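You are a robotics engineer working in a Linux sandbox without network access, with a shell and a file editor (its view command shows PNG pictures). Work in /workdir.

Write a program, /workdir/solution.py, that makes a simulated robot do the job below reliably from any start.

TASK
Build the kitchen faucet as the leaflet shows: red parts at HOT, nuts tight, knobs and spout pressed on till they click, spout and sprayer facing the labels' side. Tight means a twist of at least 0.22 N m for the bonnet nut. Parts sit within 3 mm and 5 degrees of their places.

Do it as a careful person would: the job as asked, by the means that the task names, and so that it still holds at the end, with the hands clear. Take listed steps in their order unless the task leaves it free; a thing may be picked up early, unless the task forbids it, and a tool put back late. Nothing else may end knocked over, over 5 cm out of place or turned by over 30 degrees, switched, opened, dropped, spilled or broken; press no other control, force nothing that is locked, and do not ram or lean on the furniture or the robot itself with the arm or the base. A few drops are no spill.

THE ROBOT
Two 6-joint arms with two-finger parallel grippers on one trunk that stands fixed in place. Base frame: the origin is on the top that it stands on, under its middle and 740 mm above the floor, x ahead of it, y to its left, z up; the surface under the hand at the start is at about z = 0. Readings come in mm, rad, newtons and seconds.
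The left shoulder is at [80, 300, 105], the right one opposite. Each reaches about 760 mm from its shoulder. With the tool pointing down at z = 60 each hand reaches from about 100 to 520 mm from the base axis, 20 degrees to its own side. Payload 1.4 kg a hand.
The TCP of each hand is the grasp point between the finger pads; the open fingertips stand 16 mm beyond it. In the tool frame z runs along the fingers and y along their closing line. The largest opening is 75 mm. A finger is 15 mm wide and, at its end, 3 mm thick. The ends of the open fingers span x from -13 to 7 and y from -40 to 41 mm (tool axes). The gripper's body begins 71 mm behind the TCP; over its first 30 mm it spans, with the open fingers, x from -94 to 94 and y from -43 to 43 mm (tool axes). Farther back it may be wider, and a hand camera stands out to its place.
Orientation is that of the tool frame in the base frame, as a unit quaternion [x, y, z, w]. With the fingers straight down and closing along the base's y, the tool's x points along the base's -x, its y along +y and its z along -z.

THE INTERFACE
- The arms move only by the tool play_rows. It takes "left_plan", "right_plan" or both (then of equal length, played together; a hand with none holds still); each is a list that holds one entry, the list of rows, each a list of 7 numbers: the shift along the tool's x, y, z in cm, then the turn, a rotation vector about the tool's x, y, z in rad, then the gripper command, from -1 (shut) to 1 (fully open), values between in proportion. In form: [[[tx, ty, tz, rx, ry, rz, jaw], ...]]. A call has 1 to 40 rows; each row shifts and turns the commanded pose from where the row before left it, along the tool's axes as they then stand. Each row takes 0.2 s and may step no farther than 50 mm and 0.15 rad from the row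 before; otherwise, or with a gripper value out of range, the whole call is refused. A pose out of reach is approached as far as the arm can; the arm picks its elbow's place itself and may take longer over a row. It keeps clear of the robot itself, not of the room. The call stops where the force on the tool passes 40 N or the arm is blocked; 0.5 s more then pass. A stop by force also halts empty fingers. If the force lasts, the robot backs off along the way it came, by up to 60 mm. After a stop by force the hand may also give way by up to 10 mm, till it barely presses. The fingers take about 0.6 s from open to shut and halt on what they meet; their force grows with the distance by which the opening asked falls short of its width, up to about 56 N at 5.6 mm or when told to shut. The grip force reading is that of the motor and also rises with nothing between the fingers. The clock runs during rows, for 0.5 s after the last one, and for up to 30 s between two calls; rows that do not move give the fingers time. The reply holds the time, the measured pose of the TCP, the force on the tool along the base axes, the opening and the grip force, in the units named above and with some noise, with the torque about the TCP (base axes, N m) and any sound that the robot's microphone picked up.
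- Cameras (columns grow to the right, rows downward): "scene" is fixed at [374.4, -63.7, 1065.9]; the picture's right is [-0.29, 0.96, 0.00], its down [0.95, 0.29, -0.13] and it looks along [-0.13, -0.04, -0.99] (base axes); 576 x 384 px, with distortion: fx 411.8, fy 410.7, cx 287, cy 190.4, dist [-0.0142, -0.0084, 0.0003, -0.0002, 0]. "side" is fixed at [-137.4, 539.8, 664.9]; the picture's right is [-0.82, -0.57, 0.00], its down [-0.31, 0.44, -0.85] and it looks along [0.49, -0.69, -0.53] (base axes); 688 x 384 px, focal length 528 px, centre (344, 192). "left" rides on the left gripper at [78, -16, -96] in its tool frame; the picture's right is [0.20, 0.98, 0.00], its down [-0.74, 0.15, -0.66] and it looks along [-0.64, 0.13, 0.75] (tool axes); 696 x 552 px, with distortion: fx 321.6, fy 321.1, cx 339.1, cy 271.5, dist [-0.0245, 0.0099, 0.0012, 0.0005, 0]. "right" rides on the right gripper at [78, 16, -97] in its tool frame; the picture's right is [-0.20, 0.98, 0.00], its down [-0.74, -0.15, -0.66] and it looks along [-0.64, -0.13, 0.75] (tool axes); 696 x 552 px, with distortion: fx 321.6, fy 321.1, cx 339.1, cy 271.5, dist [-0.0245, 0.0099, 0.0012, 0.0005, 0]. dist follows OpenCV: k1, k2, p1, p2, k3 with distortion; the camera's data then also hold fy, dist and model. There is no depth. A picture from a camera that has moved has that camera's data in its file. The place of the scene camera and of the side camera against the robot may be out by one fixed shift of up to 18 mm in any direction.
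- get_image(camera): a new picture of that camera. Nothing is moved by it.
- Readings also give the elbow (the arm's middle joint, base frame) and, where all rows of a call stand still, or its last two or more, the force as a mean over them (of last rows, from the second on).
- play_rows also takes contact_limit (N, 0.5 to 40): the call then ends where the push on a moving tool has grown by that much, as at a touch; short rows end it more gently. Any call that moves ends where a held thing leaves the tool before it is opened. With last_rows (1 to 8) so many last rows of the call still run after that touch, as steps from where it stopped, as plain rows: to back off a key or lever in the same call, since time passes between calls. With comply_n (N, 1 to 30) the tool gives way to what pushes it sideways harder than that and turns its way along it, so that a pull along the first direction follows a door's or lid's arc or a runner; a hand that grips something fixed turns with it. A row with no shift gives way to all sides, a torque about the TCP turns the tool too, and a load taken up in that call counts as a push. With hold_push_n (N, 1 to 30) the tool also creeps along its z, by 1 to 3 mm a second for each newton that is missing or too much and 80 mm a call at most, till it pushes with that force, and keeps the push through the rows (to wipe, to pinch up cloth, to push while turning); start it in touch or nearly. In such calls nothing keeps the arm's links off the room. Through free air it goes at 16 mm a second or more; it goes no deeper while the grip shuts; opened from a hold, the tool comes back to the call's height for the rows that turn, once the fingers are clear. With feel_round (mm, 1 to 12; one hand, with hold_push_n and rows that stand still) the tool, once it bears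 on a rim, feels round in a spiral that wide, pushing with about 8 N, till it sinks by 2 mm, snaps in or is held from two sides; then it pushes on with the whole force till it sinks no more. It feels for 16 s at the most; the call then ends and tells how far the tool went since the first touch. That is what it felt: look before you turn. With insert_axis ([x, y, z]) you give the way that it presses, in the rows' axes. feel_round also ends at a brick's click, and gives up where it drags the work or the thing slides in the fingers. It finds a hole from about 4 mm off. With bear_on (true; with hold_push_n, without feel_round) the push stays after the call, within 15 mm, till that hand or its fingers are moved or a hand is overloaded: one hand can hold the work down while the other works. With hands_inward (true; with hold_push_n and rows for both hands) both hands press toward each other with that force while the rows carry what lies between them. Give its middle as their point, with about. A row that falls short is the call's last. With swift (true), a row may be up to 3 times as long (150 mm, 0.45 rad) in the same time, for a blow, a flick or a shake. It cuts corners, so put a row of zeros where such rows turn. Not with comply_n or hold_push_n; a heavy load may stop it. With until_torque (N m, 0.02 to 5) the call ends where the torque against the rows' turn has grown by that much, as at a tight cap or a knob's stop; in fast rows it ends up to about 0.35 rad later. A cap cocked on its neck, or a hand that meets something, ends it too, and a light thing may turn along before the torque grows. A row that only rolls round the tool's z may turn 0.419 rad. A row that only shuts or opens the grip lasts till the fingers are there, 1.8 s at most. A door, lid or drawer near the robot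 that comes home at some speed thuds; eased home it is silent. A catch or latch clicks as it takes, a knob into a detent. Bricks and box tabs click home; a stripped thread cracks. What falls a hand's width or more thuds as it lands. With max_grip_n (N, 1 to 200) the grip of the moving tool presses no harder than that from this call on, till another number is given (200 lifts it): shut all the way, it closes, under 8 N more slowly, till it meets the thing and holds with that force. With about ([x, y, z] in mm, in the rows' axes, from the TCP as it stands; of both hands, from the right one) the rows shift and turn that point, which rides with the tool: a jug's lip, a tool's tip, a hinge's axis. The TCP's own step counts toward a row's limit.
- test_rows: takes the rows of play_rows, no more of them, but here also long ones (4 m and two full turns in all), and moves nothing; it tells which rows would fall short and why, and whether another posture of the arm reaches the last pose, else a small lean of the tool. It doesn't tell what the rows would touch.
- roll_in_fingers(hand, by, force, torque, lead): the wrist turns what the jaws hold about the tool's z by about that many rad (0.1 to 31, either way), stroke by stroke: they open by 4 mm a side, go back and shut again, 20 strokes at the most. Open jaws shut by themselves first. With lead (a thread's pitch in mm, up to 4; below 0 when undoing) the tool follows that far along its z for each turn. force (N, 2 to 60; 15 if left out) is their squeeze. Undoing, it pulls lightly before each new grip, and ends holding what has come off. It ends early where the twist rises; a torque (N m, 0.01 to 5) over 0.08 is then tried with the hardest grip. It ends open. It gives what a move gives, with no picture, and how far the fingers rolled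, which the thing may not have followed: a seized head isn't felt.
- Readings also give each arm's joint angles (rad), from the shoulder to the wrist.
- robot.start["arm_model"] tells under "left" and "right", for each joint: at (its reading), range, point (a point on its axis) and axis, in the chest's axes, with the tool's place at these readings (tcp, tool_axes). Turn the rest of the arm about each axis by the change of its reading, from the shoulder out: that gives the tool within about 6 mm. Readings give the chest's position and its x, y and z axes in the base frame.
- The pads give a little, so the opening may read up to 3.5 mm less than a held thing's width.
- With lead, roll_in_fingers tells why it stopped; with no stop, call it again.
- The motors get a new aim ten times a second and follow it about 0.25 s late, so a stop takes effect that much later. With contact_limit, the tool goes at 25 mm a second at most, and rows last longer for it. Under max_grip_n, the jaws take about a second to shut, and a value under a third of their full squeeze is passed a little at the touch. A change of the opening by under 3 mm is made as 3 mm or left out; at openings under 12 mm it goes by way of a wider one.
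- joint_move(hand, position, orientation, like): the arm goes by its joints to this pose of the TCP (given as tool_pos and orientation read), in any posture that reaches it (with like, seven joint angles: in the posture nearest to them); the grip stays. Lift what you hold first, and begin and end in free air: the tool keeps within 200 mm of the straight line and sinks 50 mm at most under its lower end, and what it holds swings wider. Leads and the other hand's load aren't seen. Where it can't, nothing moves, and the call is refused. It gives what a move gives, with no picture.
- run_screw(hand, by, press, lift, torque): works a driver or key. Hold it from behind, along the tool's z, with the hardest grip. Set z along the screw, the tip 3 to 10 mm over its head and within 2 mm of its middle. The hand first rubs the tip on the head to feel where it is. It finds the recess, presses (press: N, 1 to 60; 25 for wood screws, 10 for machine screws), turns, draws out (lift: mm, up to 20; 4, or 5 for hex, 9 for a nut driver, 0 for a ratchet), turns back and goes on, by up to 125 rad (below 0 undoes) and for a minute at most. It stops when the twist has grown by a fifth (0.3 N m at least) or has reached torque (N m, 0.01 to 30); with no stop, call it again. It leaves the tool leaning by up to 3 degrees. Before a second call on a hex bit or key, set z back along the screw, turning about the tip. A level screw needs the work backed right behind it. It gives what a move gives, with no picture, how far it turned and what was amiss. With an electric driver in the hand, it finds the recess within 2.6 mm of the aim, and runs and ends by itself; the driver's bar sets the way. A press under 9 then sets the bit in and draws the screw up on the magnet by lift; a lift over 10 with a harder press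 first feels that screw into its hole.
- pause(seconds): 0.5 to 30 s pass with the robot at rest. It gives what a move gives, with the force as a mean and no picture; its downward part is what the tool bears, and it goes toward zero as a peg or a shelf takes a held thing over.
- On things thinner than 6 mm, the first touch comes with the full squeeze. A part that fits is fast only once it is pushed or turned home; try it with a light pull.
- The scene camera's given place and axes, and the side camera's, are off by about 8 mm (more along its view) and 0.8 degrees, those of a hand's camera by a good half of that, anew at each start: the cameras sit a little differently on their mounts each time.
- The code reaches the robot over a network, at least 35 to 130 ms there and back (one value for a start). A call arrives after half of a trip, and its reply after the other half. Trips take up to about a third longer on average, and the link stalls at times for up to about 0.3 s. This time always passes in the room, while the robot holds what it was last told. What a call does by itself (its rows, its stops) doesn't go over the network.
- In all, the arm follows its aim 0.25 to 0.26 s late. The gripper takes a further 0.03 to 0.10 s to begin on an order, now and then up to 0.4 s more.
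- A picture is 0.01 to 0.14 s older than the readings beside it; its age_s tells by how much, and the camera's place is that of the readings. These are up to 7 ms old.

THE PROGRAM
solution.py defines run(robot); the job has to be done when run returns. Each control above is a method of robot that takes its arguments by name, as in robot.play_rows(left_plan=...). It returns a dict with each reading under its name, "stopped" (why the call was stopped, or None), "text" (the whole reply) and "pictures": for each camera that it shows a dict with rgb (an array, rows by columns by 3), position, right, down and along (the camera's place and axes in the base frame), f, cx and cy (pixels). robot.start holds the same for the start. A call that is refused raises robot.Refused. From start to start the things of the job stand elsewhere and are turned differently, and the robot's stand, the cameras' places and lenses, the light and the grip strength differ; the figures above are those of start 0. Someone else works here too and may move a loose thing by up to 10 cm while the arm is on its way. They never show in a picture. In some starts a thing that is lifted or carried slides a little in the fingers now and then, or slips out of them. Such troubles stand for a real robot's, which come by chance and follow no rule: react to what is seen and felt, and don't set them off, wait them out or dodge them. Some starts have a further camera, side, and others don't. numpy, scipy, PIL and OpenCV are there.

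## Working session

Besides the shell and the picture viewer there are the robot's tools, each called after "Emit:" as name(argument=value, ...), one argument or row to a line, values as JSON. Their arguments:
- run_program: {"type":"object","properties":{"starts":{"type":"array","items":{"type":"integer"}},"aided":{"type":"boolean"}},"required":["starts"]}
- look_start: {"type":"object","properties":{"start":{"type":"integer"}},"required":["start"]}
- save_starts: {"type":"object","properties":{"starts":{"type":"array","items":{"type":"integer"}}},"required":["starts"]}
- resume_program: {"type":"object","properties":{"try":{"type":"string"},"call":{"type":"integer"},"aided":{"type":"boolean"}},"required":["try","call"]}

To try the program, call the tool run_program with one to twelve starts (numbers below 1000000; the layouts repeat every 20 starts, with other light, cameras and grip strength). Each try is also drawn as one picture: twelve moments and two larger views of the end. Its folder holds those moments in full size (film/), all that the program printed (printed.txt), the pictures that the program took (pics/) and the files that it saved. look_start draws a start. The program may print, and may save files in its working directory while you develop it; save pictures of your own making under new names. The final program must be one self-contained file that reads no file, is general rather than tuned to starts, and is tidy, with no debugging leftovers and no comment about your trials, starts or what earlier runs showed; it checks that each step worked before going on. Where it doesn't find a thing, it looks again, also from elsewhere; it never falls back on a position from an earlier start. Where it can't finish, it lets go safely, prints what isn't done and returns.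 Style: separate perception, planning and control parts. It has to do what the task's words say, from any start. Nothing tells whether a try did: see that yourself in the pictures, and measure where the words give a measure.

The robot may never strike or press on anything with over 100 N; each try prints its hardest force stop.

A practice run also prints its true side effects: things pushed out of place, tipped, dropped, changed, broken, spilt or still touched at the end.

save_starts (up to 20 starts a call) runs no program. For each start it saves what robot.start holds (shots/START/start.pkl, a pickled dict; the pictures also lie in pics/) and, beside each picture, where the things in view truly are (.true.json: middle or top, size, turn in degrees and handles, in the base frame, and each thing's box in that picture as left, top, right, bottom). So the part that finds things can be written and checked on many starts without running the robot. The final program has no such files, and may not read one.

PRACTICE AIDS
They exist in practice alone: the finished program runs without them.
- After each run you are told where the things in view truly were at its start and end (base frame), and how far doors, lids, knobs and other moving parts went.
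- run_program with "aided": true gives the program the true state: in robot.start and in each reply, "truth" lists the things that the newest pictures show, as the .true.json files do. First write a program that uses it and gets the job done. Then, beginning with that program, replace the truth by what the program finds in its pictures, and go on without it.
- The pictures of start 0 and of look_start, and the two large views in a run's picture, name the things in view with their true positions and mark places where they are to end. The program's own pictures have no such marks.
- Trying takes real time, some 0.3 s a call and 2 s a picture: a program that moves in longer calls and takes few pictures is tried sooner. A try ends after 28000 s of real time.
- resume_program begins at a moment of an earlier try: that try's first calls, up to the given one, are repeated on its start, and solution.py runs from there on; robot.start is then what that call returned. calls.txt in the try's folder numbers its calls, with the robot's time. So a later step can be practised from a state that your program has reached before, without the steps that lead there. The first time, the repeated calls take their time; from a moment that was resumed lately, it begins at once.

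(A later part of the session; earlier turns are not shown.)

```bash
cd /workdir && cat src/34_world.py src/30_view.py; cat dev/dbg.py
```

```text
# ======================================================================================
# Perception: where the hands, the cameras and the things truly are
# ======================================================================================

def doubt(across, up, lean, yaw):
    """The spreads of a pose: sideways and upward in mm, lean and yaw in degrees."""
    return np.array([across, across, up, lean * DEG, lean * DEG, yaw * DEG])


def read_joints(reply, hand):
    """The joint readings, with the left arm's mirrored back, and refined by the finer reading of the tool's place."""
    joints = np.array(reply[hand + "_joint angles"], float)[[0, 1, 3, 4, 5, 6]]
    if hand == "left":
        joints = joints * [-1, 1, 1, 1, -1, -1] + [0, 0, 0, 0, np.pi, 0]
    places = tool_pose(hand, joints + np.vstack([np.zeros(6), 1e-4 * np.eye(6)]))[:, :3, 3]
    slopes = (places[1:] - places[0]) / 1e-4
    return joints + slopes @ np.linalg.solve(slopes.T @ slopes + 1e4 * np.eye(3), reply[hand + "_tool_pos"] - places[0])


class Posture:
    """One or many sets of an arm's joint readings."""

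    def __init__(self, hand, joints):
        self.hand, self.joints, self.levers = hand, joints, levers(hand, joints)


class Thing:
    """A rigid thing. Its anchor is its pose on its parent: the base (None), a hand, or another thing."""
    SIZE_DOUBT = 0.001

    def __init__(self, name, shape, symmetry=2 * np.pi):
        self.name, self.shape, self.symmetry, self.parent, self.anchor = name, shape, symmetry, None, None
        self.spots = {colour: scattered(shape.skin(3.0, colour), 150) for colour in shape.colours if colour != "chrome"}
        self.points = scattered(shape.skin(3.0), int(min(40 + shape.radius, 200)))

    def period(self, rest):
        """The turn on the table after which it looks the same in a rest; 0 if it is round."""
        return self.symmetry if rest in (UPRIGHT, UPSIDE_DOWN) else 2 * np.pi

    def lies_alike(self, a, b):
        """Whether it fills the same space, the same way up, at two poses."""
        return a[:3, 2] @ b[:3, 2] > 0.95 and self.shape.distance(carry(inverse(a) @ b, self.points)).max() < 7


Fit = namedtuple("Fit", "support likeness share")


class World:
    """The best knowledge of every pose, with the errors of the arms' readings and of the cameras' places."""
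    OFFSETS, SAG = np.array([0.6, 0.7, 1.1, 1.8, 1.5, 3.0]) * DEG, np.array([0, 1, 1, 1, 1, 0]) * 0.5 * DEG
    PLAY = np.array([0.14, 0.06, 0.06, 0.09, 0.1, 0.1]) * DEG
    TINT_BINS = np.arange(0.04, 0.3, 0.01), np.arange(0.14, 0.38, 0.01)

    def __init__(self, start):
        self.belief, self.things, self.clutter = Belief(), [], None
        self.postures, self.gaps, self.looked_from, self.stated, self.table_tints = {}, {}, {}, {}, {}
        self.read(start)
        for hand in HANDS:
            self.belief.restart((hand, "joints"), np.r_[self.OFFSETS, self.SAG / 2 + 1e-6], np.r_[np.zeros(6), self.SAG])
            self.belief.restart((hand, "base"), doubt(15, 8, 0.35, 0.01), [0, 0, 0, 0, -0.75 * DEG, 0])
            self.belief.restart((hand, "play"), self.PLAY)
            self.belief.restart((hand, "camera"), doubt(5, 5, 0.35, 0.35))
            self.stated[hand] = inverse(tool_pose(hand, self.joints(hand))) @ stated_pose(start["pictures"][hand])
            self.looked_from[hand], self.table_tints[hand] = self.postures[hand], 0
        for hand in HANDS:
            self.belief.learn(lambda x: self.frame(hand, x)[:3, 3], start[hand + "_tool_pos"], 2.0)

    def read(self, reply):
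        for hand in HANDS:
            self.postures[hand], self.gaps[hand] = Posture(hand, read_joints(reply, hand)), reply[hand + "_finger_gap"]

    def joints(self, hand):
        return self.postures[hand].joints

    def group(self, key, unknowns=None):
        return (self.belief.mean if unknowns is None else unknowns)[self.belief.slots[key]]

    def play_kept(self, posture):
        """The share of each joint's play, as last seen, that still holds in this posture."""
        moved = posture.joints - self.looked_from[posture.hand].joints
        return np.exp(-(moved / 0.005) ** 2 - np.linalg.norm(moved, axis=-1, keepdims=True) / 0.4)

    def joint_errors(self, posture, unknowns=None):
        errors, play = self.group((posture.hand, "joints"), unknowns), self.group((posture.hand, "play"), unknowns)
        return errors[:6] + errors[6:] * posture.levers + self.play_kept(posture) * play

    def footing(self, hand, unknowns=None):
        """How the whole arm is displaced from where its readings have it."""
        return nudged(pose(SHOULDER[hand]), self.group((hand, "base"), unknowns)) @ pose(-SHOULDER[hand])

    def tool(self, posture, unknowns=None):
        """The tool's true pose at one or many sets of readings."""
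        joints = posture.joints + self.joint_errors(posture, unknowns)
        return self.footing(posture.hand, unknowns) @ tool_pose(posture.hand, joints)

    def readings_for(self, hand, tool):
        """The joint readings at one or many true poses of the tool."""
        joints = joints_for(hand, inverse(self.footing(hand)) @ tool)
        return joints - self.joint_errors(Posture(hand, joints - self.joint_errors(Posture(hand, joints))))

    def frame(self, of, unknowns=None):
        """The true pose of a hand's tool or of a thing."""
        if of in HANDS:
            return self.tool(self.postures[of], unknowns)
        return np.eye(4) if of is None else self.frame(of.parent, unknowns) @ self.seat(of, unknowns)

    def seat(self, thing, unknowns=None):
        """The thing's pose on its parent. In a hand it turns about the fingers, elsewhere about its own origin."""
        change = self.group(thing, unknowns)
        return nudge(change) @ thing.anchor if thing.parent in HANDS else nudged(thing.anchor, change)

    def mount(self, hand, unknowns=None):
        return nudged(CAMERA_MOUNT[hand], self.group((hand, "camera"), unknowns))

    def camera(self, posture, unknowns=None):
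        return self.tool(posture, unknowns) @ self.mount(posture.hand, unknowns)

    def middle(self, thing):
        return carry(self.frame(thing), thing.shape.middle)

    def keys(self, of):
        if of in HANDS:
            return [(of, "base"), (of, "joints"), (of, "play")]
        return [of] + self.keys(of.parent) if of else []

    def put(self, thing, frame, spread, parent=None):
        """Starts afresh with a thing at a pose on a parent."""
        thing.parent, thing.anchor = parent, frame
        self.belief.restart(thing, spread)
        self.belief.restart((thing, "size"), [thing.SIZE_DOUBT])
        if thing not in self.things:
            self.things.append(thing)

    def state(self):
        return self.belief.mean.copy(), self.belief.covariance.copy(), dict(self.looked_from)

    def restore(self, state):
        self.belief.mean, self.belief.covariance = (np.pad(part, (0, len(self.belief.mean) - len(part))) for part in state[:2])
        self.looked_from = dict(state[2])

    def forget(self, thing):
        self.things = [other for other in self.things if thing not in self.keys(other)]

    def held_by(self, hand):
        return next((thing for thing in self.things if thing.parent == hand), None)

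    def view(self, hand, picture):
        """Makes a view of a new picture, with the robot's own gripper masked and its colours sorted."""
        self.postures[hand] = Posture(hand, joints_for(hand, stated_pose(picture) @ inverse(self.stated[hand])))
        view = View(picture, self.postures[hand], self.camera(self.postures[hand]))
        for piece in gripper_pieces(hand, self.gaps[hand]):
            view.cover(view.clear, carry(self.frame(hand), piece), 3)
        for other in HANDS:
            centres, radii = link_balls(other, self.joints(other))
            if other != hand:
                centres, radii = arm_balls(other, self.joints(other), self.frame(other), self.gaps[other])
            for centre, radius in zip(centres[radii > 10], radii[radii > 10]):
                view.cover(view.clear, centre + (radius + 10) * BALL, 1)
        tint = tints(view.rgb)
        maps = colour_maps(tint - self.table_tint(view, tint).astype(np.float32), ramp(view.rgb.max(2), 235, 250))
        view.colours = {colour: (255 * likeness + 0.5).astype(np.uint8) for colour, likeness in maps.items()}
        return view

    def table_tint(self, view, tint):
        """The commonest wood-like tint on the table, over all of this camera's pictures."""
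        local = carry(inverse(view.camera), lattice([np.arange(40.0, 560, 8), np.arange(-600.0, 400, 8), [0.0]]))
        pixels = view.pixels(local[local[:, 2] > 50])
        found = sample(tint, pixels[view.shows(pixels)])
        counts = np.histogram2d(found[:, 0], found[:, 1], self.TINT_BINS)[0]
        self.table_tints[view.posture.hand] += ndimage.gaussian_filter(counts, 1.5)
        peak = np.unravel_index(self.table_tints[view.posture.hand].argmax(), counts.shape)
        hue = np.array([bins[k] + 0.005 for bins, k in zip(self.TINT_BINS, peak)])
        wood = found[np.linalg.norm(found[:, :2] - hue, axis=1) < 0.05]
        return np.r_[hue, np.median(wood[:, 2]) if len(wood) > 40 else np.median(tint[..., 2]) + 0.2]

    def unexplained(self, view, colours=None):
        """A mask of the view's pixels that show neither the robot nor a known thing, or none of these colours on it."""
        mask = view.clear.copy()
        for shape, frame in [(STAND, np.eye(4))] + [(thing.shape, self.frame(thing)) for thing in self.things]:
            for colour, piece in shape.pieces:
                if colours is None or colour in colours:
                    view.cover(mask, carry(frame, piece), 2)
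        return mask

    def attend(self, view):
        """Turns to a view: the joints' play there is only partly what it was in the view before."""
        hand = view.posture.hand
        if self.looked_from[hand] is not view.posture:
            kept = self.play_kept(view.posture)
            self.belief.loosen((hand, "play"), self.PLAY * np.sqrt(1.02 - kept ** 2), kept)
            self.belief.loosen((hand, "joints"), np.r_[self.OFFSETS, self.SAG] * 0.01)
            self.looked_from[hand] = view.posture

    def visible(self, view, thing, points, unknowns):
        """Which of the thing's points nothing else hides."""
        camera = self.camera(view.posture, unknowns)
        places = carry(self.frame(thing, unknowns), points)
        local = carry(inverse(camera), places)
        keep = (local[:, 2] > 20) & view.shows(view.pixels(local))
        for other in self.things:
            if other is not thing and keep.any():
                inward = inverse(self.frame(other, unknowns))
                keep[keep] = ~other.shape.hides(carry(inward, places[keep]), carry(inward, camera[:3, 3]), 0.8)
        return keep

    def sight(self, view, thing):
        """The share of a thing that a view should show."""
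        return self.visible(view, thing, thing.points[:30], self.belief.mean).mean()

    def outline(self, view, thing, unknowns):
        """The edges that a thing should show. It may look a little larger or smaller than it is, as if nearer or farther."""
        def to_camera(x):
            frame = inverse(self.camera(view.posture, x)) @ self.frame(thing, x)
            return pose(self.group((thing, "size"), x) * carry(frame, thing.shape.middle)) @ frame

        hand, eye = view.posture.hand, inverse(to_camera(unknowns))[:3, 3]
        spacing = max(1.2, 3 * np.linalg.norm(eye - thing.shape.middle) / view.focal[0])
        points, directions = thing.shape.edges(eye, spacing)
        keep = self.visible(view, thing, points, unknowns)
        if keep.sum() < 12:
            return None
        keys = {(hand, "camera"), (thing, "size")} | set(self.keys(hand)) ^ set(self.keys(thing))
        return Outline(view, points[keep], directions[keep], to_camera, unknowns, self.belief.columns(keys), keep.mean())

    def spots(self, view, thing, unknowns):
        """Points of each colour that show on the thing."""
        eye, found = carry(inverse(self.frame(thing, unknowns)), self.camera(view.posture, unknowns)[:3, 3]), {}
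        for colour, points in thing.spots.items():
            points = points[thing.shape.distance(points + 3 * unit(eye - points)) > 1.2]
            points = points[~thing.shape.hides(points, eye)]
            points = points[self.visible(view, thing, points, unknowns)]
            if len(points) > 3:
                found[colour] = points[::-(-len(points) // 40)]
        return found

    def best_fit(self, outline, spots, tries):
        """Searches the outline's range of doubt and fits it at the likeliest places; gives the best unknowns."""
        fits = [self.belief.fit([outline], (4, 2.5), guess)[0] for guess in self.belief.guesses(outline, spots, tries)]
        fits.append(self.belief.fit([outline], (2,))[0])
        return max(fits, key=lambda x: outline.support(x) + 0.5 * outline.likeness(x, spots))

    def measure(self, view, thing, least=0.45, tries=3):
        """Fits a thing to a view, and learns from that if at least so much of its outline is there."""
        self.attend(view)
        outline = self.outline(view, thing, self.belief.mean)
        if outline is None:
            return Fit(0.0, 0.0, 0.0)
        spots = self.spots(view, thing, self.belief.mean)
        unknowns = self.best_fit(outline, spots, tries)
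        outline = self.outline(view, thing, unknowns) or outline
        unknowns, covariance = self.belief.fit([outline], (3, 2), unknowns)
        fit = Fit(outline.support(unknowns), outline.likeness(unknowns, spots), outline.share)
        if fit.support >= least:
            self.belief.mean, self.belief.covariance = unknowns, covariance
        return fit

    def follow(self, view, thing, spreads):
        """Measures a thing with more and more doubt added, and keeps the best fit. Tells whether that is a fair one."""
        before, best, state = self.state(), 0.0, None
        for number, spread in enumerate(spreads):
            if number < 2 or best < 0.6:
                self.restore(before)
                self.belief.loosen(thing, spread)
                support = self.measure(view, thing, 0.0, 4).support - 0.05 * number
                if support > best:
                    best, state = support, self.state()
        self.restore(state if best > 0.4 else before)
        return best > 0.4

    def better_yaw(self, view, thing):
        """Tries all yaws of a thing whose yaw shows only in small features. Tells whether another one was taken."""
        anchor, yaws, merits = thing.anchor, np.arange(0, thing.symmetry, 6 * DEG), []
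        for yaw in yaws:
            thing.anchor = anchor @ spin(z=yaw)
            outline = self.outline(view, thing, self.belief.mean)
            merits.append(outline.boldness(self.belief.mean) if outline else 0.0)
        better = max(merits) > merits[0] + 3
        thing.anchor = anchor @ spin(z=yaws[np.argmax(merits)]) if better else anchor
        self.last_merits = merits  # DEV
        return better

    def measure_mount(self, hand, pictures):
        """Finds the camera's place on the tool from the open fingers; a mean of pictures blurs their background."""
        blend = dict(pictures[0], rgb=np.mean([picture["rgb"] for picture in pictures], 0))
        outline = Outline(View(blend, None, np.eye(4)), *finger_edges(hand, FULL_GAP),
                          lambda x: inverse(self.mount(hand, x)), self.belief.mean,
                          self.belief.columns([(hand, "camera")]))
        self.belief.mean, self.belief.covariance = self.belief.fit([outline], (2, 2), self.best_fit(outline, {}, 6))
        return outline.support(self.belief.mean)

# ======================================================================================
# Perception: pictures and the fitting of outlines
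# ======================================================================================

CONTRAST = np.array([[0.33, 0.34, 0.33], [1.1, -1.1, 0.0], [0.45, 0.45, -0.9]], np.float32)


def stated_pose(picture):
    u, _, v = np.linalg.svd(np.array([picture["right"], picture["down"], picture["along"]], float).T)
    return pose(picture["position"], u @ v)


def ramp(values, start, end):
    return np.clip((values - start) / (end - start), 0, 1)


def tints(rgb):
    """For each pixel the logarithms of red over green, of green over blue, and of green."""
    red, green, blue = np.moveaxis(np.log(cv2.GaussianBlur(rgb, (0, 0), 0.7) + 8), -1, 0)
    return np.stack([red - green, green - blue, green], -1)


def colour_maps(tint, glare):
    """How much each pixel looks like each of the kit's colours, from its tint relative to the table's."""
    u, v, light = np.moveaxis(tint, -1, 0)
    red, blue = ramp(u - np.maximum(v, 0), 0.2, 0.45), ramp(-u - v, 0.4, 0.65)
    brass, grey = ramp(v - u + np.clip(u, 0, 0.2), 0.18, 0.38), ramp(-u - v, 0.1, 0.22) * (1 - blue)
    table = ramp(np.hypot(u, v), 0.1, 0.05) * ramp(light, -1.5, -1.1)
    table = np.maximum(table, 0.5 * glare * (1 - brass) * (1 - red) * (1 - blue))
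    unrest = np.sqrt(np.abs(cv2.GaussianBlur(light ** 2, (0, 0), 2) - cv2.GaussianBlur(light, (0, 0), 2) ** 2))
    return {"red": red, "blue": blue, "brass": brass, "white": grey * ramp(light, -0.9, -0.4),
            "chrome": np.maximum(grey, 0.7 * ramp(unrest, 0.1, 0.25) * (1 - brass)),
            "black": ramp(-u - v, 0.1, 0.22) * ramp(light, -0.3, -0.7),
            "wood": ramp(np.hypot(u - 0.14, v - 0.14), 0.14, 0.07),
            "stone": ramp(u - v, 0.03, 0.09) * (1 - red) * (1 - blue) * (1 - grey),
            "table": table, "bare": cv2.erode(table, np.ones((3, 3)))}


class View:
    """One picture, with the arm's posture and the pose of its camera."""

    def __init__(self, picture, posture, camera):
        self.posture, self.camera = posture, camera
        self.rgb = cv2.GaussianBlur(picture["rgb"].astype(np.float32), (0, 0), 0.6)
        self.size = np.array(self.rgb.shape[1::-1])
        self.clear = np.pad(np.ones(self.size[::-1] - 8, np.uint8), 4)
        self.colours, self.blurred = {}, {}
        self.focal = np.array([picture["f"], picture.get("fy", picture["f"])], float)
        self.centre = np.array([picture["cx"], picture["cy"]], float)
        self.distortion = np.array(picture.get("dist", np.zeros(5)), float)

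    def pixels(self, local):
        """Where points given in the camera's frame show in the picture."""
        xy = np.clip(local[..., :2] / np.maximum(local[..., 2:], 5.0), -2, 2)
        x, y = xy[..., 0], xy[..., 1]
        k1, k2, p1, p2, _ = self.distortion
        r2 = x * x + y * y
        gain = 1 + r2 * (k1 + k2 * r2)
        bent = np.stack([x * gain + 2 * p1 * x * y + p2 * (r2 + 2 * x * x),
                         y * gain + 2 * p2 * x * y + p1 * (r2 + 2 * y * y)], -1)
        return bent * self.focal + self.centre

    def project(self, points):
        return self.pixels(carry(inverse(self.camera), points))

    def cover(self, mask, corners, margin):
        """Clears in a mask what lies behind the convex body with these corners."""
        local = carry(inverse(self.camera), corners)
        local = local[local[:, 2] > 5]
        if len(local) > 2:
            hull = cv2.convexHull(np.round(self.pixels(local)).astype(np.int32))
            cv2.fillConvexPoly(mask, hull, 0)
            cv2.polylines(mask, [hull], True, 0, 2 * margin)

    def shows(self, pixels):
        return sample(self.clear, pixels) > 0

    def likeness(self, colour, pixels, blur):
        key = colour, max(1, round(blur / 2))
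        if key not in self.blurred:
            self.blurred[key] = cv2.GaussianBlur(self.colours[colour], (0, 0), key[1])
        return np.where(self.shows(pixels), sample(self.blurred[key], pixels) / 255, 0.3)

    def normals(self, local, directions):
        step = unit(self.pixels(local + 0.2 * directions) - self.pixels(local))
        return np.stack([-step[..., 1], step[..., 0]], -1)

    def edges(self, pixels, normals, window):
        """For each pixel the likeliest edge along its normal: the offset to it and its contrast."""
        steps = np.arange(-window - 1.5, window + 1.51, 0.5)
        sideways = normals[:, None, None, ::-1] * [1, -1] * np.array([-1.0, 0.0, 1.0])[:, None]
        places = pixels[:, None, None] + steps[:, None, None] * normals[:, None, None] + sideways
        profile = sample(self.rgb, places).mean(2) @ CONTRAST.T
        slope = np.linalg.norm(profile[:, 2:] - profile[:, :-2], axis=2)
        level = profile[:, :, 0].mean(1, keepdims=True) + 15
        left, middle, right = slope[:, :-2], slope[:, 1:-1], slope[:, 2:]
        peak = (middle > left) & (middle >= right)
        merit = peak * np.sqrt(middle) * np.exp(-0.5 * (steps[2:-2] / window) ** 2 * 2)
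        at = np.arange(len(pixels)), merit.argmax(1)
        bend = np.minimum(left[at] - 2 * middle[at] + right[at], -1e-6)
        offset = steps[2:-2][at[1]] + 0.25 * np.clip((left[at] - right[at]) / bend, -1, 1)
        return offset, peak[at] * middle[at] / level[:, 0]

    def contrast(self, pixels, normals, reach):
        """How strongly the picture changes across each pixel's normal, from 0 to 1."""
        a = sample(self.rgb, pixels + reach * normals) @ CONTRAST.T
        b = sample(self.rgb, pixels - reach * normals) @ CONTRAST.T
        change = np.linalg.norm(a - b, axis=-1) / (0.5 * (a[..., 0] + b[..., 0]) + 15)
        return np.where(self.shows(pixels), change / (change + 0.15), 0.25)
"""dev instrumentation of lib"""
from hx import *
import traceback
LOG=open('log.txt','w');CUR={}
def log(*a): print(f"[{CUR['R'].n} {CUR['R'].last['clock']:.0f}s]",*a,file=LOG,flush=True)
def f1(v): return '['+' '.join('%.1f'%x for x in v)+']'
def pitch_of(T): return round(np.arccos(-T[2,2])/DEG)
class Rec2(Rec):
    def __getattr__(s,name):
        if name.startswith('__') or name=='r': raise AttributeError(name)
        def f(**k):
            r=getattr(s.r,name)(**k);s.n+=1
            if r.get('truth'): s.truth=r['truth']
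            if name!='get_image':
                s.last=r;e=extra(r)
                if e: log('  >>',' | '.join(e)[:260])
            return r
        return f
def wrap_(cls,name,after=None,before=None):
    o=getattr(cls,name)
    def f(s,*a,**k):
        b=before(s,*a,**k) if before else None
        r=o(s,*a,**k)
        if after: after(s,r,b,*a,**k)
        return r
    setattr(cls,name,f)
FITS=[]
def m_before(W,v,t,*a,**k): return inverse(W.frame(v.posture.hand))@W.frame(t)
def m_after(W,r,b,v,t,*a,**k):
    F=inverse(W.frame(v.posture.hand))@W.frame(t);d=difference(F,b);FITS.append((t,f'{t.name} {r.support:.2f}/{r.share:.1f} {np.linalg.norm(d[:3]):.1f}mm {np.linalg.norm(d[3:])/DEG:.1f}d'))
wrap_(World,'measure',m_after,m_before)
_watch=Handler.watch
def watch(s,arm,focus=None):
    FITS.clear();look=arm.look;got=[]
    arm.look=lambda:(got.append(look()),got[0])[1]
    try: return _watch(s,arm,focus)
    finally:
        del arm.look
        log('   see',arm.hand[0],'; '.join(x for _,x in FITS))
        if got: overlay(s.world,got[0],[t for t in dict.fromkeys(t for t,_ in FITS) if t in s.world.things],'o%04d.jpg'%CUR['R'].n)
Handler.watch=watch
def stock(s,r,b,views):
    log('stock',' | '.join(f'{t.name} {f1(s.world.frame(t)[:2,3])} {heading(s.world.frame(t))/DEG:.0f}' for t in s.world.things if t.parent is None))
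    miss=[t.name for t in [s.kit.body,s.kit.holder]+s.kit.parts if t not in s.world.things]
    if miss: log('MISSING',miss)
wrap_(Finder,'take_stock',stock)
MER=[]
wrap_(Finder,'find',lambda s,r,b,t,*a:log('  find',t.name,round(r,2),*([f1(s.world.middle(t)),'tilt %.0f'%(tilt(s.world.frame(t))/DEG)] if r else []),'%.0fs'%(time.time()-b)) if r<.5 or t in s.doubted else None,lambda *a:time.time())
wrap_(Planner,'carrying',lambda s,r,b,part,g:log('  plan',part.name,'->',getattr(g.parent,'name','table'),r.hand,'%.1f'%r.cost,'%.0fs'%(time.time()-b)) if r.cost>5 or not upright(s.world.frame(part)) else None,lambda *a:time.time())
wrap_(Handler,'set_down',lambda s,r,b,arm,part,g:log('  down',part.name,f1(r[:3,3]),'tilt %.0f'%(tilt(r)/DEG),'is %.0f'%(tilt(s.world.frame(part))/DEG),'pitch',pitch_of(arm.pose())))
def reached(s,r,b,part,plan,place=None):
    arm,c=r;T=(place() if place else s.world.frame(part))@c.grip.tool@shift(y=c.grip.aside);log(' reached',part.name,arm.hand,'cost %.1f'%c.cost,'pitch',pitch_of(T),'head %.0f'%(wrap(heading(T)+np.pi)/DEG),'lean %.0f'%(np.arctan2(-c.grip.tool[2,0],-c.grip.tool[2,2])/DEG),f1(c.grip.tool[:3,3]),'goal',c.goal,'miss',f1(difference(arm.pose(),T)[:3]))
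wrap_(Handler,'reach',reached)
wrap_(Handler,'close_on',lambda s,r,b,arm,part,*a:log('  gap',arm.gap(),arm.reply[arm.hand+'_finger_force']))
def felt(a,r,b,T,*x,**k):
    d=difference(a.pose(),T);log('  felt',f1(d[:3]),f1(d[3:]/DEG),'F',a.reply[a.hand+'_force'])
wrap_(Arm,'feel_to',felt)
def settled(a,r,b,T,*x):
    if CUR['R'].n>b: d=difference(a.pose(),T);log('  settled x%d'%(CUR['R'].n-b),f1(d[:3]),f1(d[3:]/DEG))
wrap_(Arm,'settle',settled,lambda *a:CUR['R'].n)
wrap_(Arm,'bear_down',lambda a,r,b,p:log('  bear %.0f'%p,'moved',f1(difference(a.pose(),b)[:3]),f1(difference(a.pose(),b)[3:]/DEG),'F',a.reply[a.hand+'_force'],'T',a.reply[a.hand+'_wrist_torque']),lambda a,p:a.pose())
_lg=Handler.let_go
def let_go(s,arm,part,*a):
    _lg(s,arm,part,*a)
    if part.parent: log(' left',part.name,f1(np.array(s.offset(part))/[1,1,DEG,DEG]))
Handler.let_go=let_go
def _print(*a): log('!!',*a);SAID.append(' '.join(map(str,a))[:110])
SAID=[];wrap_(Handler,'draw_out',lambda s,r,b,arm,part:log('  drawn',r,'holder',f1(difference(s.world.frame(s.kit.holder),b)/[1,1,1,DEG,DEG,DEG]),arm.reply[arm.hand+'_force']),lambda s,*a:s.world.frame(s.kit.holder))
lib.print=_print
def routed(s,r,b,goal,gap):
    who=[];q=s.world.joints(s.hand);names=['stand']+[t.name for t in s.world.things if t.parent not in HANDS]+['table','other arm','own arm','maybe','clutter']
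    for node,room in r:
        if room<5:
            k,p,l=s.rooms(np.linspace(q,node,14),gap,s.world.held_by(s.hand));m=np.vstack([k,p*0+40,l+15])[:,1:-1];i=np.unravel_index(m.argmin(),m.shape);who.append('%s@%d'%(names[i[0]],i[1]))
        q=node
    log('  route' if not who else '  tight',s.hand[0],[round(float(x[1])) for x in r],*who)
wrap_(Space,'route',routed)
wrap_(Space,'way_out',lambda s,r,b,*a:log('  way_out',f1(r)) if r.any() else None)
wrap_(Placing,'entered',lambda s,r,b:log('  entered' if r else '  RIM',s.part.name,f1(b),'->',f1(s.offset())),lambda s:s.offset())
def truth_of(name):
    return [t for t in (CUR['R'].truth or []) if t['name']==name]
def yawed(W,r,b,v,t):
    m=np.array(W.last_merits);tr=truth_of(t.name)
    log('   yaw',t.name,'was %.0f now %.0f'%(b/DEG,heading(W.frame(t))/DEG),'true',[round(x['yaw']+90) for x in tr],' '.join('%.0f'%x for x in (m-np.median(m))[::1 if len(m)<40 else 2]))
wrap_(World,'better_yaw',yawed,lambda W,v,t:heading(W.frame(t)))
def traced(a,r,b,T,push=0,**k):
    if 'until_torque' in k: log('  stroke',len(T),'rows ->',r,'turned %.1f'%(difference(a.pose(),b)[5]/DEG),'F',a.reply[a.hand+'_force'],'T',a.reply[a.hand+'_wrist_torque'],'gap',a.gap())
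wrap_(Arm,'trace',traced,lambda a,*x,**k:a.pose())
LAG=open('lag.pkl','wb')
def played(a,r,b,poses,**k):
    h=a.hand;pickle.dump(dict(n=CUR['R'].n,hand=h,q0=b[0],c0=b[1],q=a.world.joints(h).copy(),c=joints_for(h,a.command),way=joints_for(h,np.array(poses)),trim=a.trim.copy(),borne=a.borne,k=k,ok=r,F=a.reply[h+'_force'],T=a.reply[h+'_wrist_torque'],by=sys._getframe(2).f_code.co_name,held=getattr(a.world.held_by(h),'name',None)),LAG);LAG.flush()
import sys
wrap_(Arm,'play',played,lambda a,*x,**k:(a.world.joints(a.hand).copy(),joints_for(a.hand,a.command)))
def checkpoint(B,i):
    R=CUR['R'];B.planner.shunned=[]
    for a in B.arms.values(): a.robot=None
    pickle.dump((R.n,i,B),open(f'ck{i:02d}.pkl','wb'))
    for a in B.arms.values(): a.robot=R
DROPS=set()
_sd=Handler.set_down
def leaky(B,arm,part,goals):
    """practice: let the part go early on its way, once"""
    if part in DROPS:
        DROPS.discard(part);R=CUR['R']
        class Leak:
            Refused=R.Refused
            def joint_move(s,**a): return R.joint_move(**a)
            def play_rows(s,**a):
                rows=a[arm.hand+'_plan'][0];n=int(CUR['rng'].integers(0,max(1,min(10,len(rows)-3))));arm.robot=R
                arm.opening=min(part.width+9,75);log('DROP',part.name,'row',n,'of',len(rows));del rows[n+3:]
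                for r in rows[n:]: r[6]=2*arm.opening/75-1
                arm.call(R.play_rows,**a);arm.adrift=True;arm.anchor();raise Mishap('practice drop')
        arm.robot=Leak()
    return _sd(B,arm,part,goals)
Handler.set_down=leaky
def drive(robot,ck=None,stop=99,drops=(),only=None,seed=0):
    i0=0
    if ck:
        from fallen import rebuild
        n,i0,B=pickle.load(open(ck,'rb'));R=CUR['R']=Rec2(robot,n);B=rebuild(B)
        for a in B.arms.values(): a.robot=R
    else: R=CUR['R']=Rec2(robot);B=Builder(R)
    CUR['rng']=np.random.default_rng(seed+int(os.getcwd().split('start')[-1].split('_')[0]));steps=B.steps();failed=[]
    DROPS.update(steps[i][1] for i in drops)
    try:
        for i,(step,part) in list(enumerate(steps))[i0:stop]:
            if only and i not in only or any(abs(part.seat[1,3]-steps[j][1].seat[1,3])<1 and (j>0 and j!=11) for j in failed): continue
            checkpoint(B,i);log('STEP',i,step.__name__,part.name)
            if not B.attempt(step,part):
                failed.append(i)
                if not drops: break
                B.clear_away()
        B.clear_away();print(f'FAILED at {failed}' if failed else 'DONE','surveys',B.surveys,'|',' | '.join(x for x in SAID if 'practice' not in x)[:900])
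    except Exception as e:
        log(traceback.format_exc()[-1500:]);print('CRASH',repr(e),' | '.join(SAID)[:500])
    return B
```

```bash
cd /workdir && cat src/15_solids.py; cat tmp/f4.py; cat tmp/d12.py; cat dev/bench.py; cat tmp/g3.py
```

```text
# ======================================================================================
# Solids: each gives its distance from points, its skin, its convex pieces and the edges seen from an eye
# ======================================================================================

BALL = unit(np.array([corner for corner in lattice([(-1, 0, 1)] * 3) if corner.any()], float))


def ring_of(radius, height, spacing, centre=(0.0, 0.0)):
    angles = np.linspace(0, 2 * np.pi, max(6, round(2 * np.pi * radius / spacing)), endpoint=False)
    outward = np.c_[np.cos(angles), np.sin(angles), 0 * angles]
    return radius * outward + [centre[0], centre[1], height], outward


def stacked(pairs):
    pairs = list(pairs) + [(np.zeros((0, 3)),) * 2]
    return np.vstack([p for p, _ in pairs]), np.vstack([d for _, d in pairs])


class Lathe:
    """A solid of revolution about z. The (radius, height) corners run outward along its bottom, then up."""
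    CELL, RIM = 0.25, 8.0

    def __init__(self, corners, colour, frame=np.eye(4)):
        self.corners, self.colour, self.frame = np.array(corners, float), colour, frame
        self.sides = np.roll(self.corners, -1, 0) - self.corners
        self.facing = unit(self.sides[:, ::-1] * [1, -1])
        self.on_axis = (self.corners[:, 0] == 0) & (self.sides[:, 0] == 0)
        self.low = np.array([0.0, self.corners[:, 1].min() - self.RIM])
        self.high = self.corners.max(0) + self.RIM
        self.field = None

    def signed_field(self):
        grid = np.stack(np.meshgrid(*[np.arange(a, b + self.CELL, self.CELL)
                                      for a, b in zip(self.low, self.high)]), -1)
        nearest, within = np.full(grid.shape[:2], np.inf), np.zeros(grid.shape[:2], bool)
        for corner, side in zip(self.corners[~self.on_axis], self.sides[~self.on_axis]):
            offset = grid - corner
            share = np.clip(offset @ side / (side @ side), 0, 1)
            nearest = np.minimum(nearest, np.linalg.norm(offset - share[..., None] * side, axis=2))
            if side[1]:
                level = offset[..., 1] / side[1]
                within ^= ((offset[..., 1] < 0) != (offset[..., 1] < side[1])) & (offset[..., 0] < level * side[0])
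        return np.where(within, -nearest, nearest).astype(np.float32)

    def distance(self, points):
        if self.field is None:
            self.field = self.signed_field()
        place = np.stack([np.hypot(points[..., 0], points[..., 1]), points[..., 2]], -1)
        held = np.clip(place, self.low, self.high)
        return sample(self.field, (held - self.low) / self.CELL) + np.linalg.norm(place - held, axis=-1)

    def skin(self, spacing):
        places = [along(c, c + s, spacing)[0] for c, s in zip(self.corners[~self.on_axis], self.sides[~self.on_axis])]
        return np.vstack([ring_of(r, z, spacing)[0] for r, z in np.vstack(places)])

    def pieces(self):
        return [np.vstack([ring_of(r, z, 0.4 * r)[0] for r, z in self.corners if r])]

    def edges(self, eye, spacing):
        found, reach, bearing = [], np.hypot(eye[0], eye[1]) + 1e-6, np.arctan2(eye[1], eye[0])
        for k, (radius, height) in enumerate(self.corners):
            before, after = self.facing[k - 1], self.facing[k]
            if radius > 0:
                points, outward = ring_of(radius, height, spacing)
                sight = np.c_[np.sum((eye - points) * outward, 1), eye[2] - points[:, 2]]
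                a, b = sight @ before > 0, sight @ after > 0
                convex = before[0] * after[1] - before[1] * after[0] > 0
                keep = (a != b) & convex | (a & b) & (before @ after < 0.6)
                found.append((points[keep], np.cross(UP, outward[keep])))
            if after[0] > 0.2:
                cosine = (radius - after[1] * (eye[2] - height) / after[0]) / reach
                for sign in (-1, 1) if abs(cosine) < 1 else ():
                    angle = bearing + sign * np.arccos(cosine)
                    ends = [(r * np.cos(angle), r * np.sin(angle), z)
                            for r, z in (self.corners[k], self.corners[k] + self.sides[k])]
                    found.append(along(*ends, spacing))
        return stacked(found)


class Slab:
    """A box between two heights, with rounded upright corners and round holes (x, y, radius)."""
    SIGNS = np.array([[1, 1], [-1, 1], [-1, -1], [1, -1]])

    def __init__(self, x, y, z, colour, rounding=0.0, holes=(), frame=np.eye(4)):
        self.middle, self.half = np.mean([x, y, z], 1), np.ptp([x, y, z], axis=1) / 2
        self.z, self.colour, self.rounding, self.holes, self.frame = z, colour, rounding, holes, frame

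    def distance(self, points):
        over = np.abs(points - self.middle) - self.half
        flat = over[..., :2] + self.rounding
        side = np.linalg.norm(np.maximum(flat, 0), axis=-1) + np.minimum(flat.max(-1), 0) - self.rounding
        for x, y, radius in self.holes:
            side = np.maximum(side, radius - np.hypot(points[..., 0] - x, points[..., 1] - y))
        both = np.stack([side, over[..., 2]], -1)
        return np.linalg.norm(np.maximum(both, 0), axis=-1) + np.minimum(both.max(-1), 0)

    def cores(self, height):
        return np.c_[self.middle[:2] + self.SIGNS * (self.half[:2] - self.rounding), [height] * 4]

    def border(self, height, spacing):
        cores, found = self.cores(height), []
        for k, outward in enumerate(np.array([[0, 1, 0], [-1, 0, 0], [0, -1, 0], [1, 0, 0.0]])):
            found.append(along(*(cores[[k, (k + 1) % 4]] + self.rounding * outward), spacing))
            if self.rounding:
                points, outward = ring_of(self.rounding, height, spacing, cores[k])
                keep = np.all(outward[:, :2] * self.SIGNS[k] > 0, 1)
                found.append((points[keep], np.cross(UP, outward[keep])))
        return stacked(found)

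    def skin(self, spacing):
        axes = [np.linspace(m - h, m + h, max(2, round(2 * h / spacing) + 1)) for m, h in zip(self.middle, self.half)]
        grid = np.stack(np.meshgrid(*axes), -1).reshape(-1, 3)
        return grid[np.abs(self.distance(grid)) < 0.01]

    def pieces(self):
        return [np.vstack([self.border(height, 2.0)[0] for height in self.z])]

    def edges(self, eye, spacing):
        found = [self.border(height, spacing) for height in self.z]
        if not self.rounding:
            found += [along(low, high, spacing) for low, high in zip(*map(self.cores, self.z))]
        for x, y, radius in self.holes:
            points, outward = ring_of(radius, self.z[int(eye[2] > self.middle[2])], spacing, (x, y))
            found.append((points, np.cross(UP, outward)))
        return stacked(found)


class Tube:
    """A round tube along a line of points."""

    def __init__(self, line, radius, colour, frame=np.eye(4)):
        self.line, self.radius, self.colour, self.frame = np.array(line, float), radius, colour, frame

    def distance(self, points):
        nearest = np.full(points.shape[:-1], np.inf)
        for a, b in zip(self.line, self.line[1:]):
            share = np.clip((points - a) @ (b - a) / np.sum((b - a) ** 2), 0, 1)
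            nearest = np.minimum(nearest, np.linalg.norm(points - a - share[..., None] * (b - a), axis=-1))
        return nearest - self.radius

    def core(self, spacing):
        return stacked(along(a, b, spacing) for a, b in zip(self.line, self.line[1:]))

    def skin(self, spacing):
        middles, directions = self.core(spacing)
        across = unit(np.cross(directions, [0.3, 1.0, 0.1]))
        return np.vstack([middles + self.radius * (c * across + s * np.cross(directions, across))
                          for c, s, _ in ring_of(self.radius, 0, spacing)[1]])

    def pieces(self):
        return [np.vstack([a + self.radius * BALL, b + self.radius * BALL]) for a, b in zip(self.line, self.line[1:])]

    def edges(self, eye, spacing):
        middles, directions = self.core(spacing)
        sight = eye - middles
        sight -= np.sum(sight * directions, 1, keepdims=True) * directions
        cosine = np.minimum(self.radius / np.linalg.norm(sight, axis=1, keepdims=True), 1)
        across = unit(np.cross(directions, sight)) * np.sqrt(1 - cosine ** 2)
        return stacked((middles + self.radius * (cosine * unit(sight) + sign * across), directions) for sign in (-1, 1))


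class Shape:
    """A rigid thing made of solids. The rough ones stand in the way, but their edges aren't relied on."""
    STEPS = np.r_[0.0, 0.6, 1.2, 2.0, np.geomspace(3, 200, 36)]

    def __init__(self, *exact, rough=()):
        self.exact, self.solids = exact, (*exact, *rough)
        self.inward = [inverse(s.frame) for s in self.solids]
        points = self.skin(6.0)
        self.middle = (points.min(0) + points.max(0)) / 2
        self.radius = np.linalg.norm(points - self.middle, axis=1).max() + 3
        self.box = points.min(0) - 3, points.max(0) + 3
        self.colours = sorted({solid.colour for solid in self.solids} - {None})
        self.pieces = [(solid.colour, carry(solid.frame, piece)) for solid in self.solids for piece in solid.pieces()]

    def skin(self, spacing, colour=None):
        return np.vstack([carry(s.frame, s.skin(spacing)) for s in self.solids if colour in (None, s.colour)])

    def distance(self, points, limit=20.0, colour=None):
        """The signed distance of each point, or the limit where it is farther."""
        out = np.full(points.shape[:-1], float(limit))
        near = np.all((points > self.box[0] - limit) & (points < self.box[1] + limit), axis=-1)
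        if near.any():
            out[near] = np.min([s.distance(carry(inward, points[near])) for s, inward in zip(self.solids, self.inward)
                                if colour in (None, s.colour)] + [out[near]], 0)
        return out

    def hides(self, points, eye, margin=-0.2):
        """Whether the shape stands between each point and the eye."""
        sight = eye - points
        steps = np.minimum(self.STEPS[:, None], np.linalg.norm(sight, axis=1))
        return (self.distance(points + steps[..., None] * unit(sight), max(margin, 0) + 1) < margin).any(0)

    def edges(self, eye, spacing):
        found = [(s.frame, s.edges(carry(inward, eye), spacing)) for s, inward in zip(self.exact, self.inward)]
        points, directions = stacked((carry(f, p), d @ f[:3, :3].T) for f, (p, d) in found)
        keep = ~self.hides(points, eye)
        return points[keep], directions[keep]

import sys;sys.path.insert(0,'/workdir/dev')
from bench import *
CASES=list(range(10))+list(range(30,40))+sorted(os.path.basename(d) for d in glob.glob('/workdir/runs/028_start*'))
if len(sys.argv)>2: CASES=[int(a) if a.isdigit() else a for a in sys.argv[2:]]
part=int(sys.argv[1]);out=[];_loc=lib.locate;REC={}
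def loc(world,thing,frames,spread,views,least,parent=None):
    T=[];o=lib.Trial.__init__
    def init(s,*a): o(s,*a);T.append(s)
    lib.Trial.__init__=init;t0=time.time()
    r=_loc(world,thing,frames,spread,views,least,parent);lib.Trial.__init__=o
    G=[G[:2,3] for n,_,G in TT if n=={'holder':'parts holder'}.get(thing.name,thing.name)]
    false=[t.merit() for t in T if G and min(np.linalg.norm(t.frame[:2,3]-g) for g in G)>45]
    REC[thing]=(r,max(false,default=0),time.time()-t0);return r
lib.locate=loc
for c in CASES[part::2]:
    W,V,TT=setup(c);kit=Kit();Finder(W,kit).take_stock(V)
    for t,(n,e,y) in zip([kit.body,kit.holder]+kit.parts,errors(W,kit,TT)): out.append((c,n,REC[t][0],e,y,*REC[t][1:]))
pickle.dump(out,open(f'tmp/res{part}.pkl','wb'))
import pickle,numpy as np
res=sum([pickle.load(open(f'/workdir/tmp/res{i}.pkl','rb')) for i in (0,1)],[])
for n in dict.fromkeys(r[1] for r in res):
    R=[r for r in res if r[1]==n];ok=[r for r in R if r[3]<10]
    print(n,'| lost',{r[0]:(round(float(r[2]),2),int(r[3])) for r in R if r[3]>=10},'| merit',np.percentile([r[2] for r in ok],[0,10,50]).round(2),'err',np.percentile([r[3] for r in ok],[50,100]).round(1),'yaw',{r[0]:int(r[4]) for r in ok if abs(r[4])>8} if 'cart' not in n else '','false',np.round(max(r[5] for r in R),2),'t',np.round(np.mean([r[6] for r in R]),1))
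"""offline survey benchmark"""
from sv import *
import json,sys
from PIL import Image
def pic_of(path):
    p=json.load(open(path[:-4]+'.json'));p['rgb']=np.array(Image.open(path).convert('RGB'));return p
def from_run(run,k,first=0,count=12):
    st=pickle.load(open(f'/workdir/shots/{k}/start.pkl','rb'))
    fs=[f for f in sorted(glob.glob(f'/workdir/runs/{run}/pics/*.png')) if int(os.path.basename(f)[:3])>first and ('left' in f or 'right' in f)][:count]
    return st,[('left' if 'left' in f else 'right',pic_of(f)) for f in fs]
def case(name):
    if isinstance(name,int):
        st,D,truth=load_survey(name);return name,st,[(h,r['pictures'][h]) for h,r in D],truth
    k=int(name.split('start')[1]);st,P=from_run(name,k)
    return k,st,P,load_survey(k%20 if k%20<10 else k%20+20)[2]
def setup(name):
    k,st,P,truth=case(name);W=World(st);V=[]
    for h in dict.fromkeys(h for h,_ in P):
        W.gaps={g:75. for g in HANDS};W.measure_mount(h,[p for g,p in P if g==h])
        V+=[W.view(h,p) for g,p in P if g==h];W.postures[h]=Posture(h,parked(h))
    return W,V,true_things(k,truth)
def errors(W,kit,TT):
    out=[]
    for t in [kit.body,kit.holder]+kit.parts:
        nm={'holder':'parts holder'}.get(t.name,t.name)
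        if t not in W.things: out.append((t.name,999,0));continue
        F=W.frame(t);c=[(np.linalg.norm((F-G)[:2,3]),wrap(heading(F)-heading(G),t.symmetry)/DEG if t.symmetry else 0) for n,_,G in TT if n==nm]
        out.append((t.name,*min(c)) if c else (t.name,-1,0))
    return out
import sys
sys.path.insert(0,'/workdir/dev')
from fallen import *
for s in map(int,sys.argv[1:]):
    B,V=case(s,0);W=B.world;F=B.finder;kit=B.kit
    for t in kit.parts:
        if t not in W.things: F.last[t]=shift(300,-50,100);F.doubted.add(t)
    t0=time.time();F.take_stock(V);print('==',s,'%.0fs'%(time.time()-t0),report(B,s),flush=True)
    for p in kit.parts:
        if p in W.things and not upright(W.frame(p)):
            goals=Goals(kit.body,p.seat@(p.turns if p.stands else np.array([spin(z=y) for y in YAWS])))
            t0=time.time();d=B.planner.carrying(p,goals);t1=time.time();st=B.planner.stopovers(p,goals);t2=time.time()
            r=B.planner.carrying(p,st) if len(st.frames) else Choice();t3=time.time()
            def say(c): return '%.1f'%c.cost+('' if not np.isfinite(c.cost) else ' %s pitch %.0f lean %.0f'%(c.hand,np.arccos(-(W.frame(p)@c.grip.tool)[2,2])/DEG,np.arctan2(-c.grip.tool[2,0],-c.grip.tool[2,2])/DEG))
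            print('  ',p.name,'tilt %.0f'%(tilt(W.frame(p))/DEG),'direct',say(d),'| relay',say(r),'| onward',np.min(st.costs,initial=99).round(1),len(st.frames),'| %.0f %.0f %.0f s'%(t1-t0,t2-t1,t3-t2),flush=True)
```

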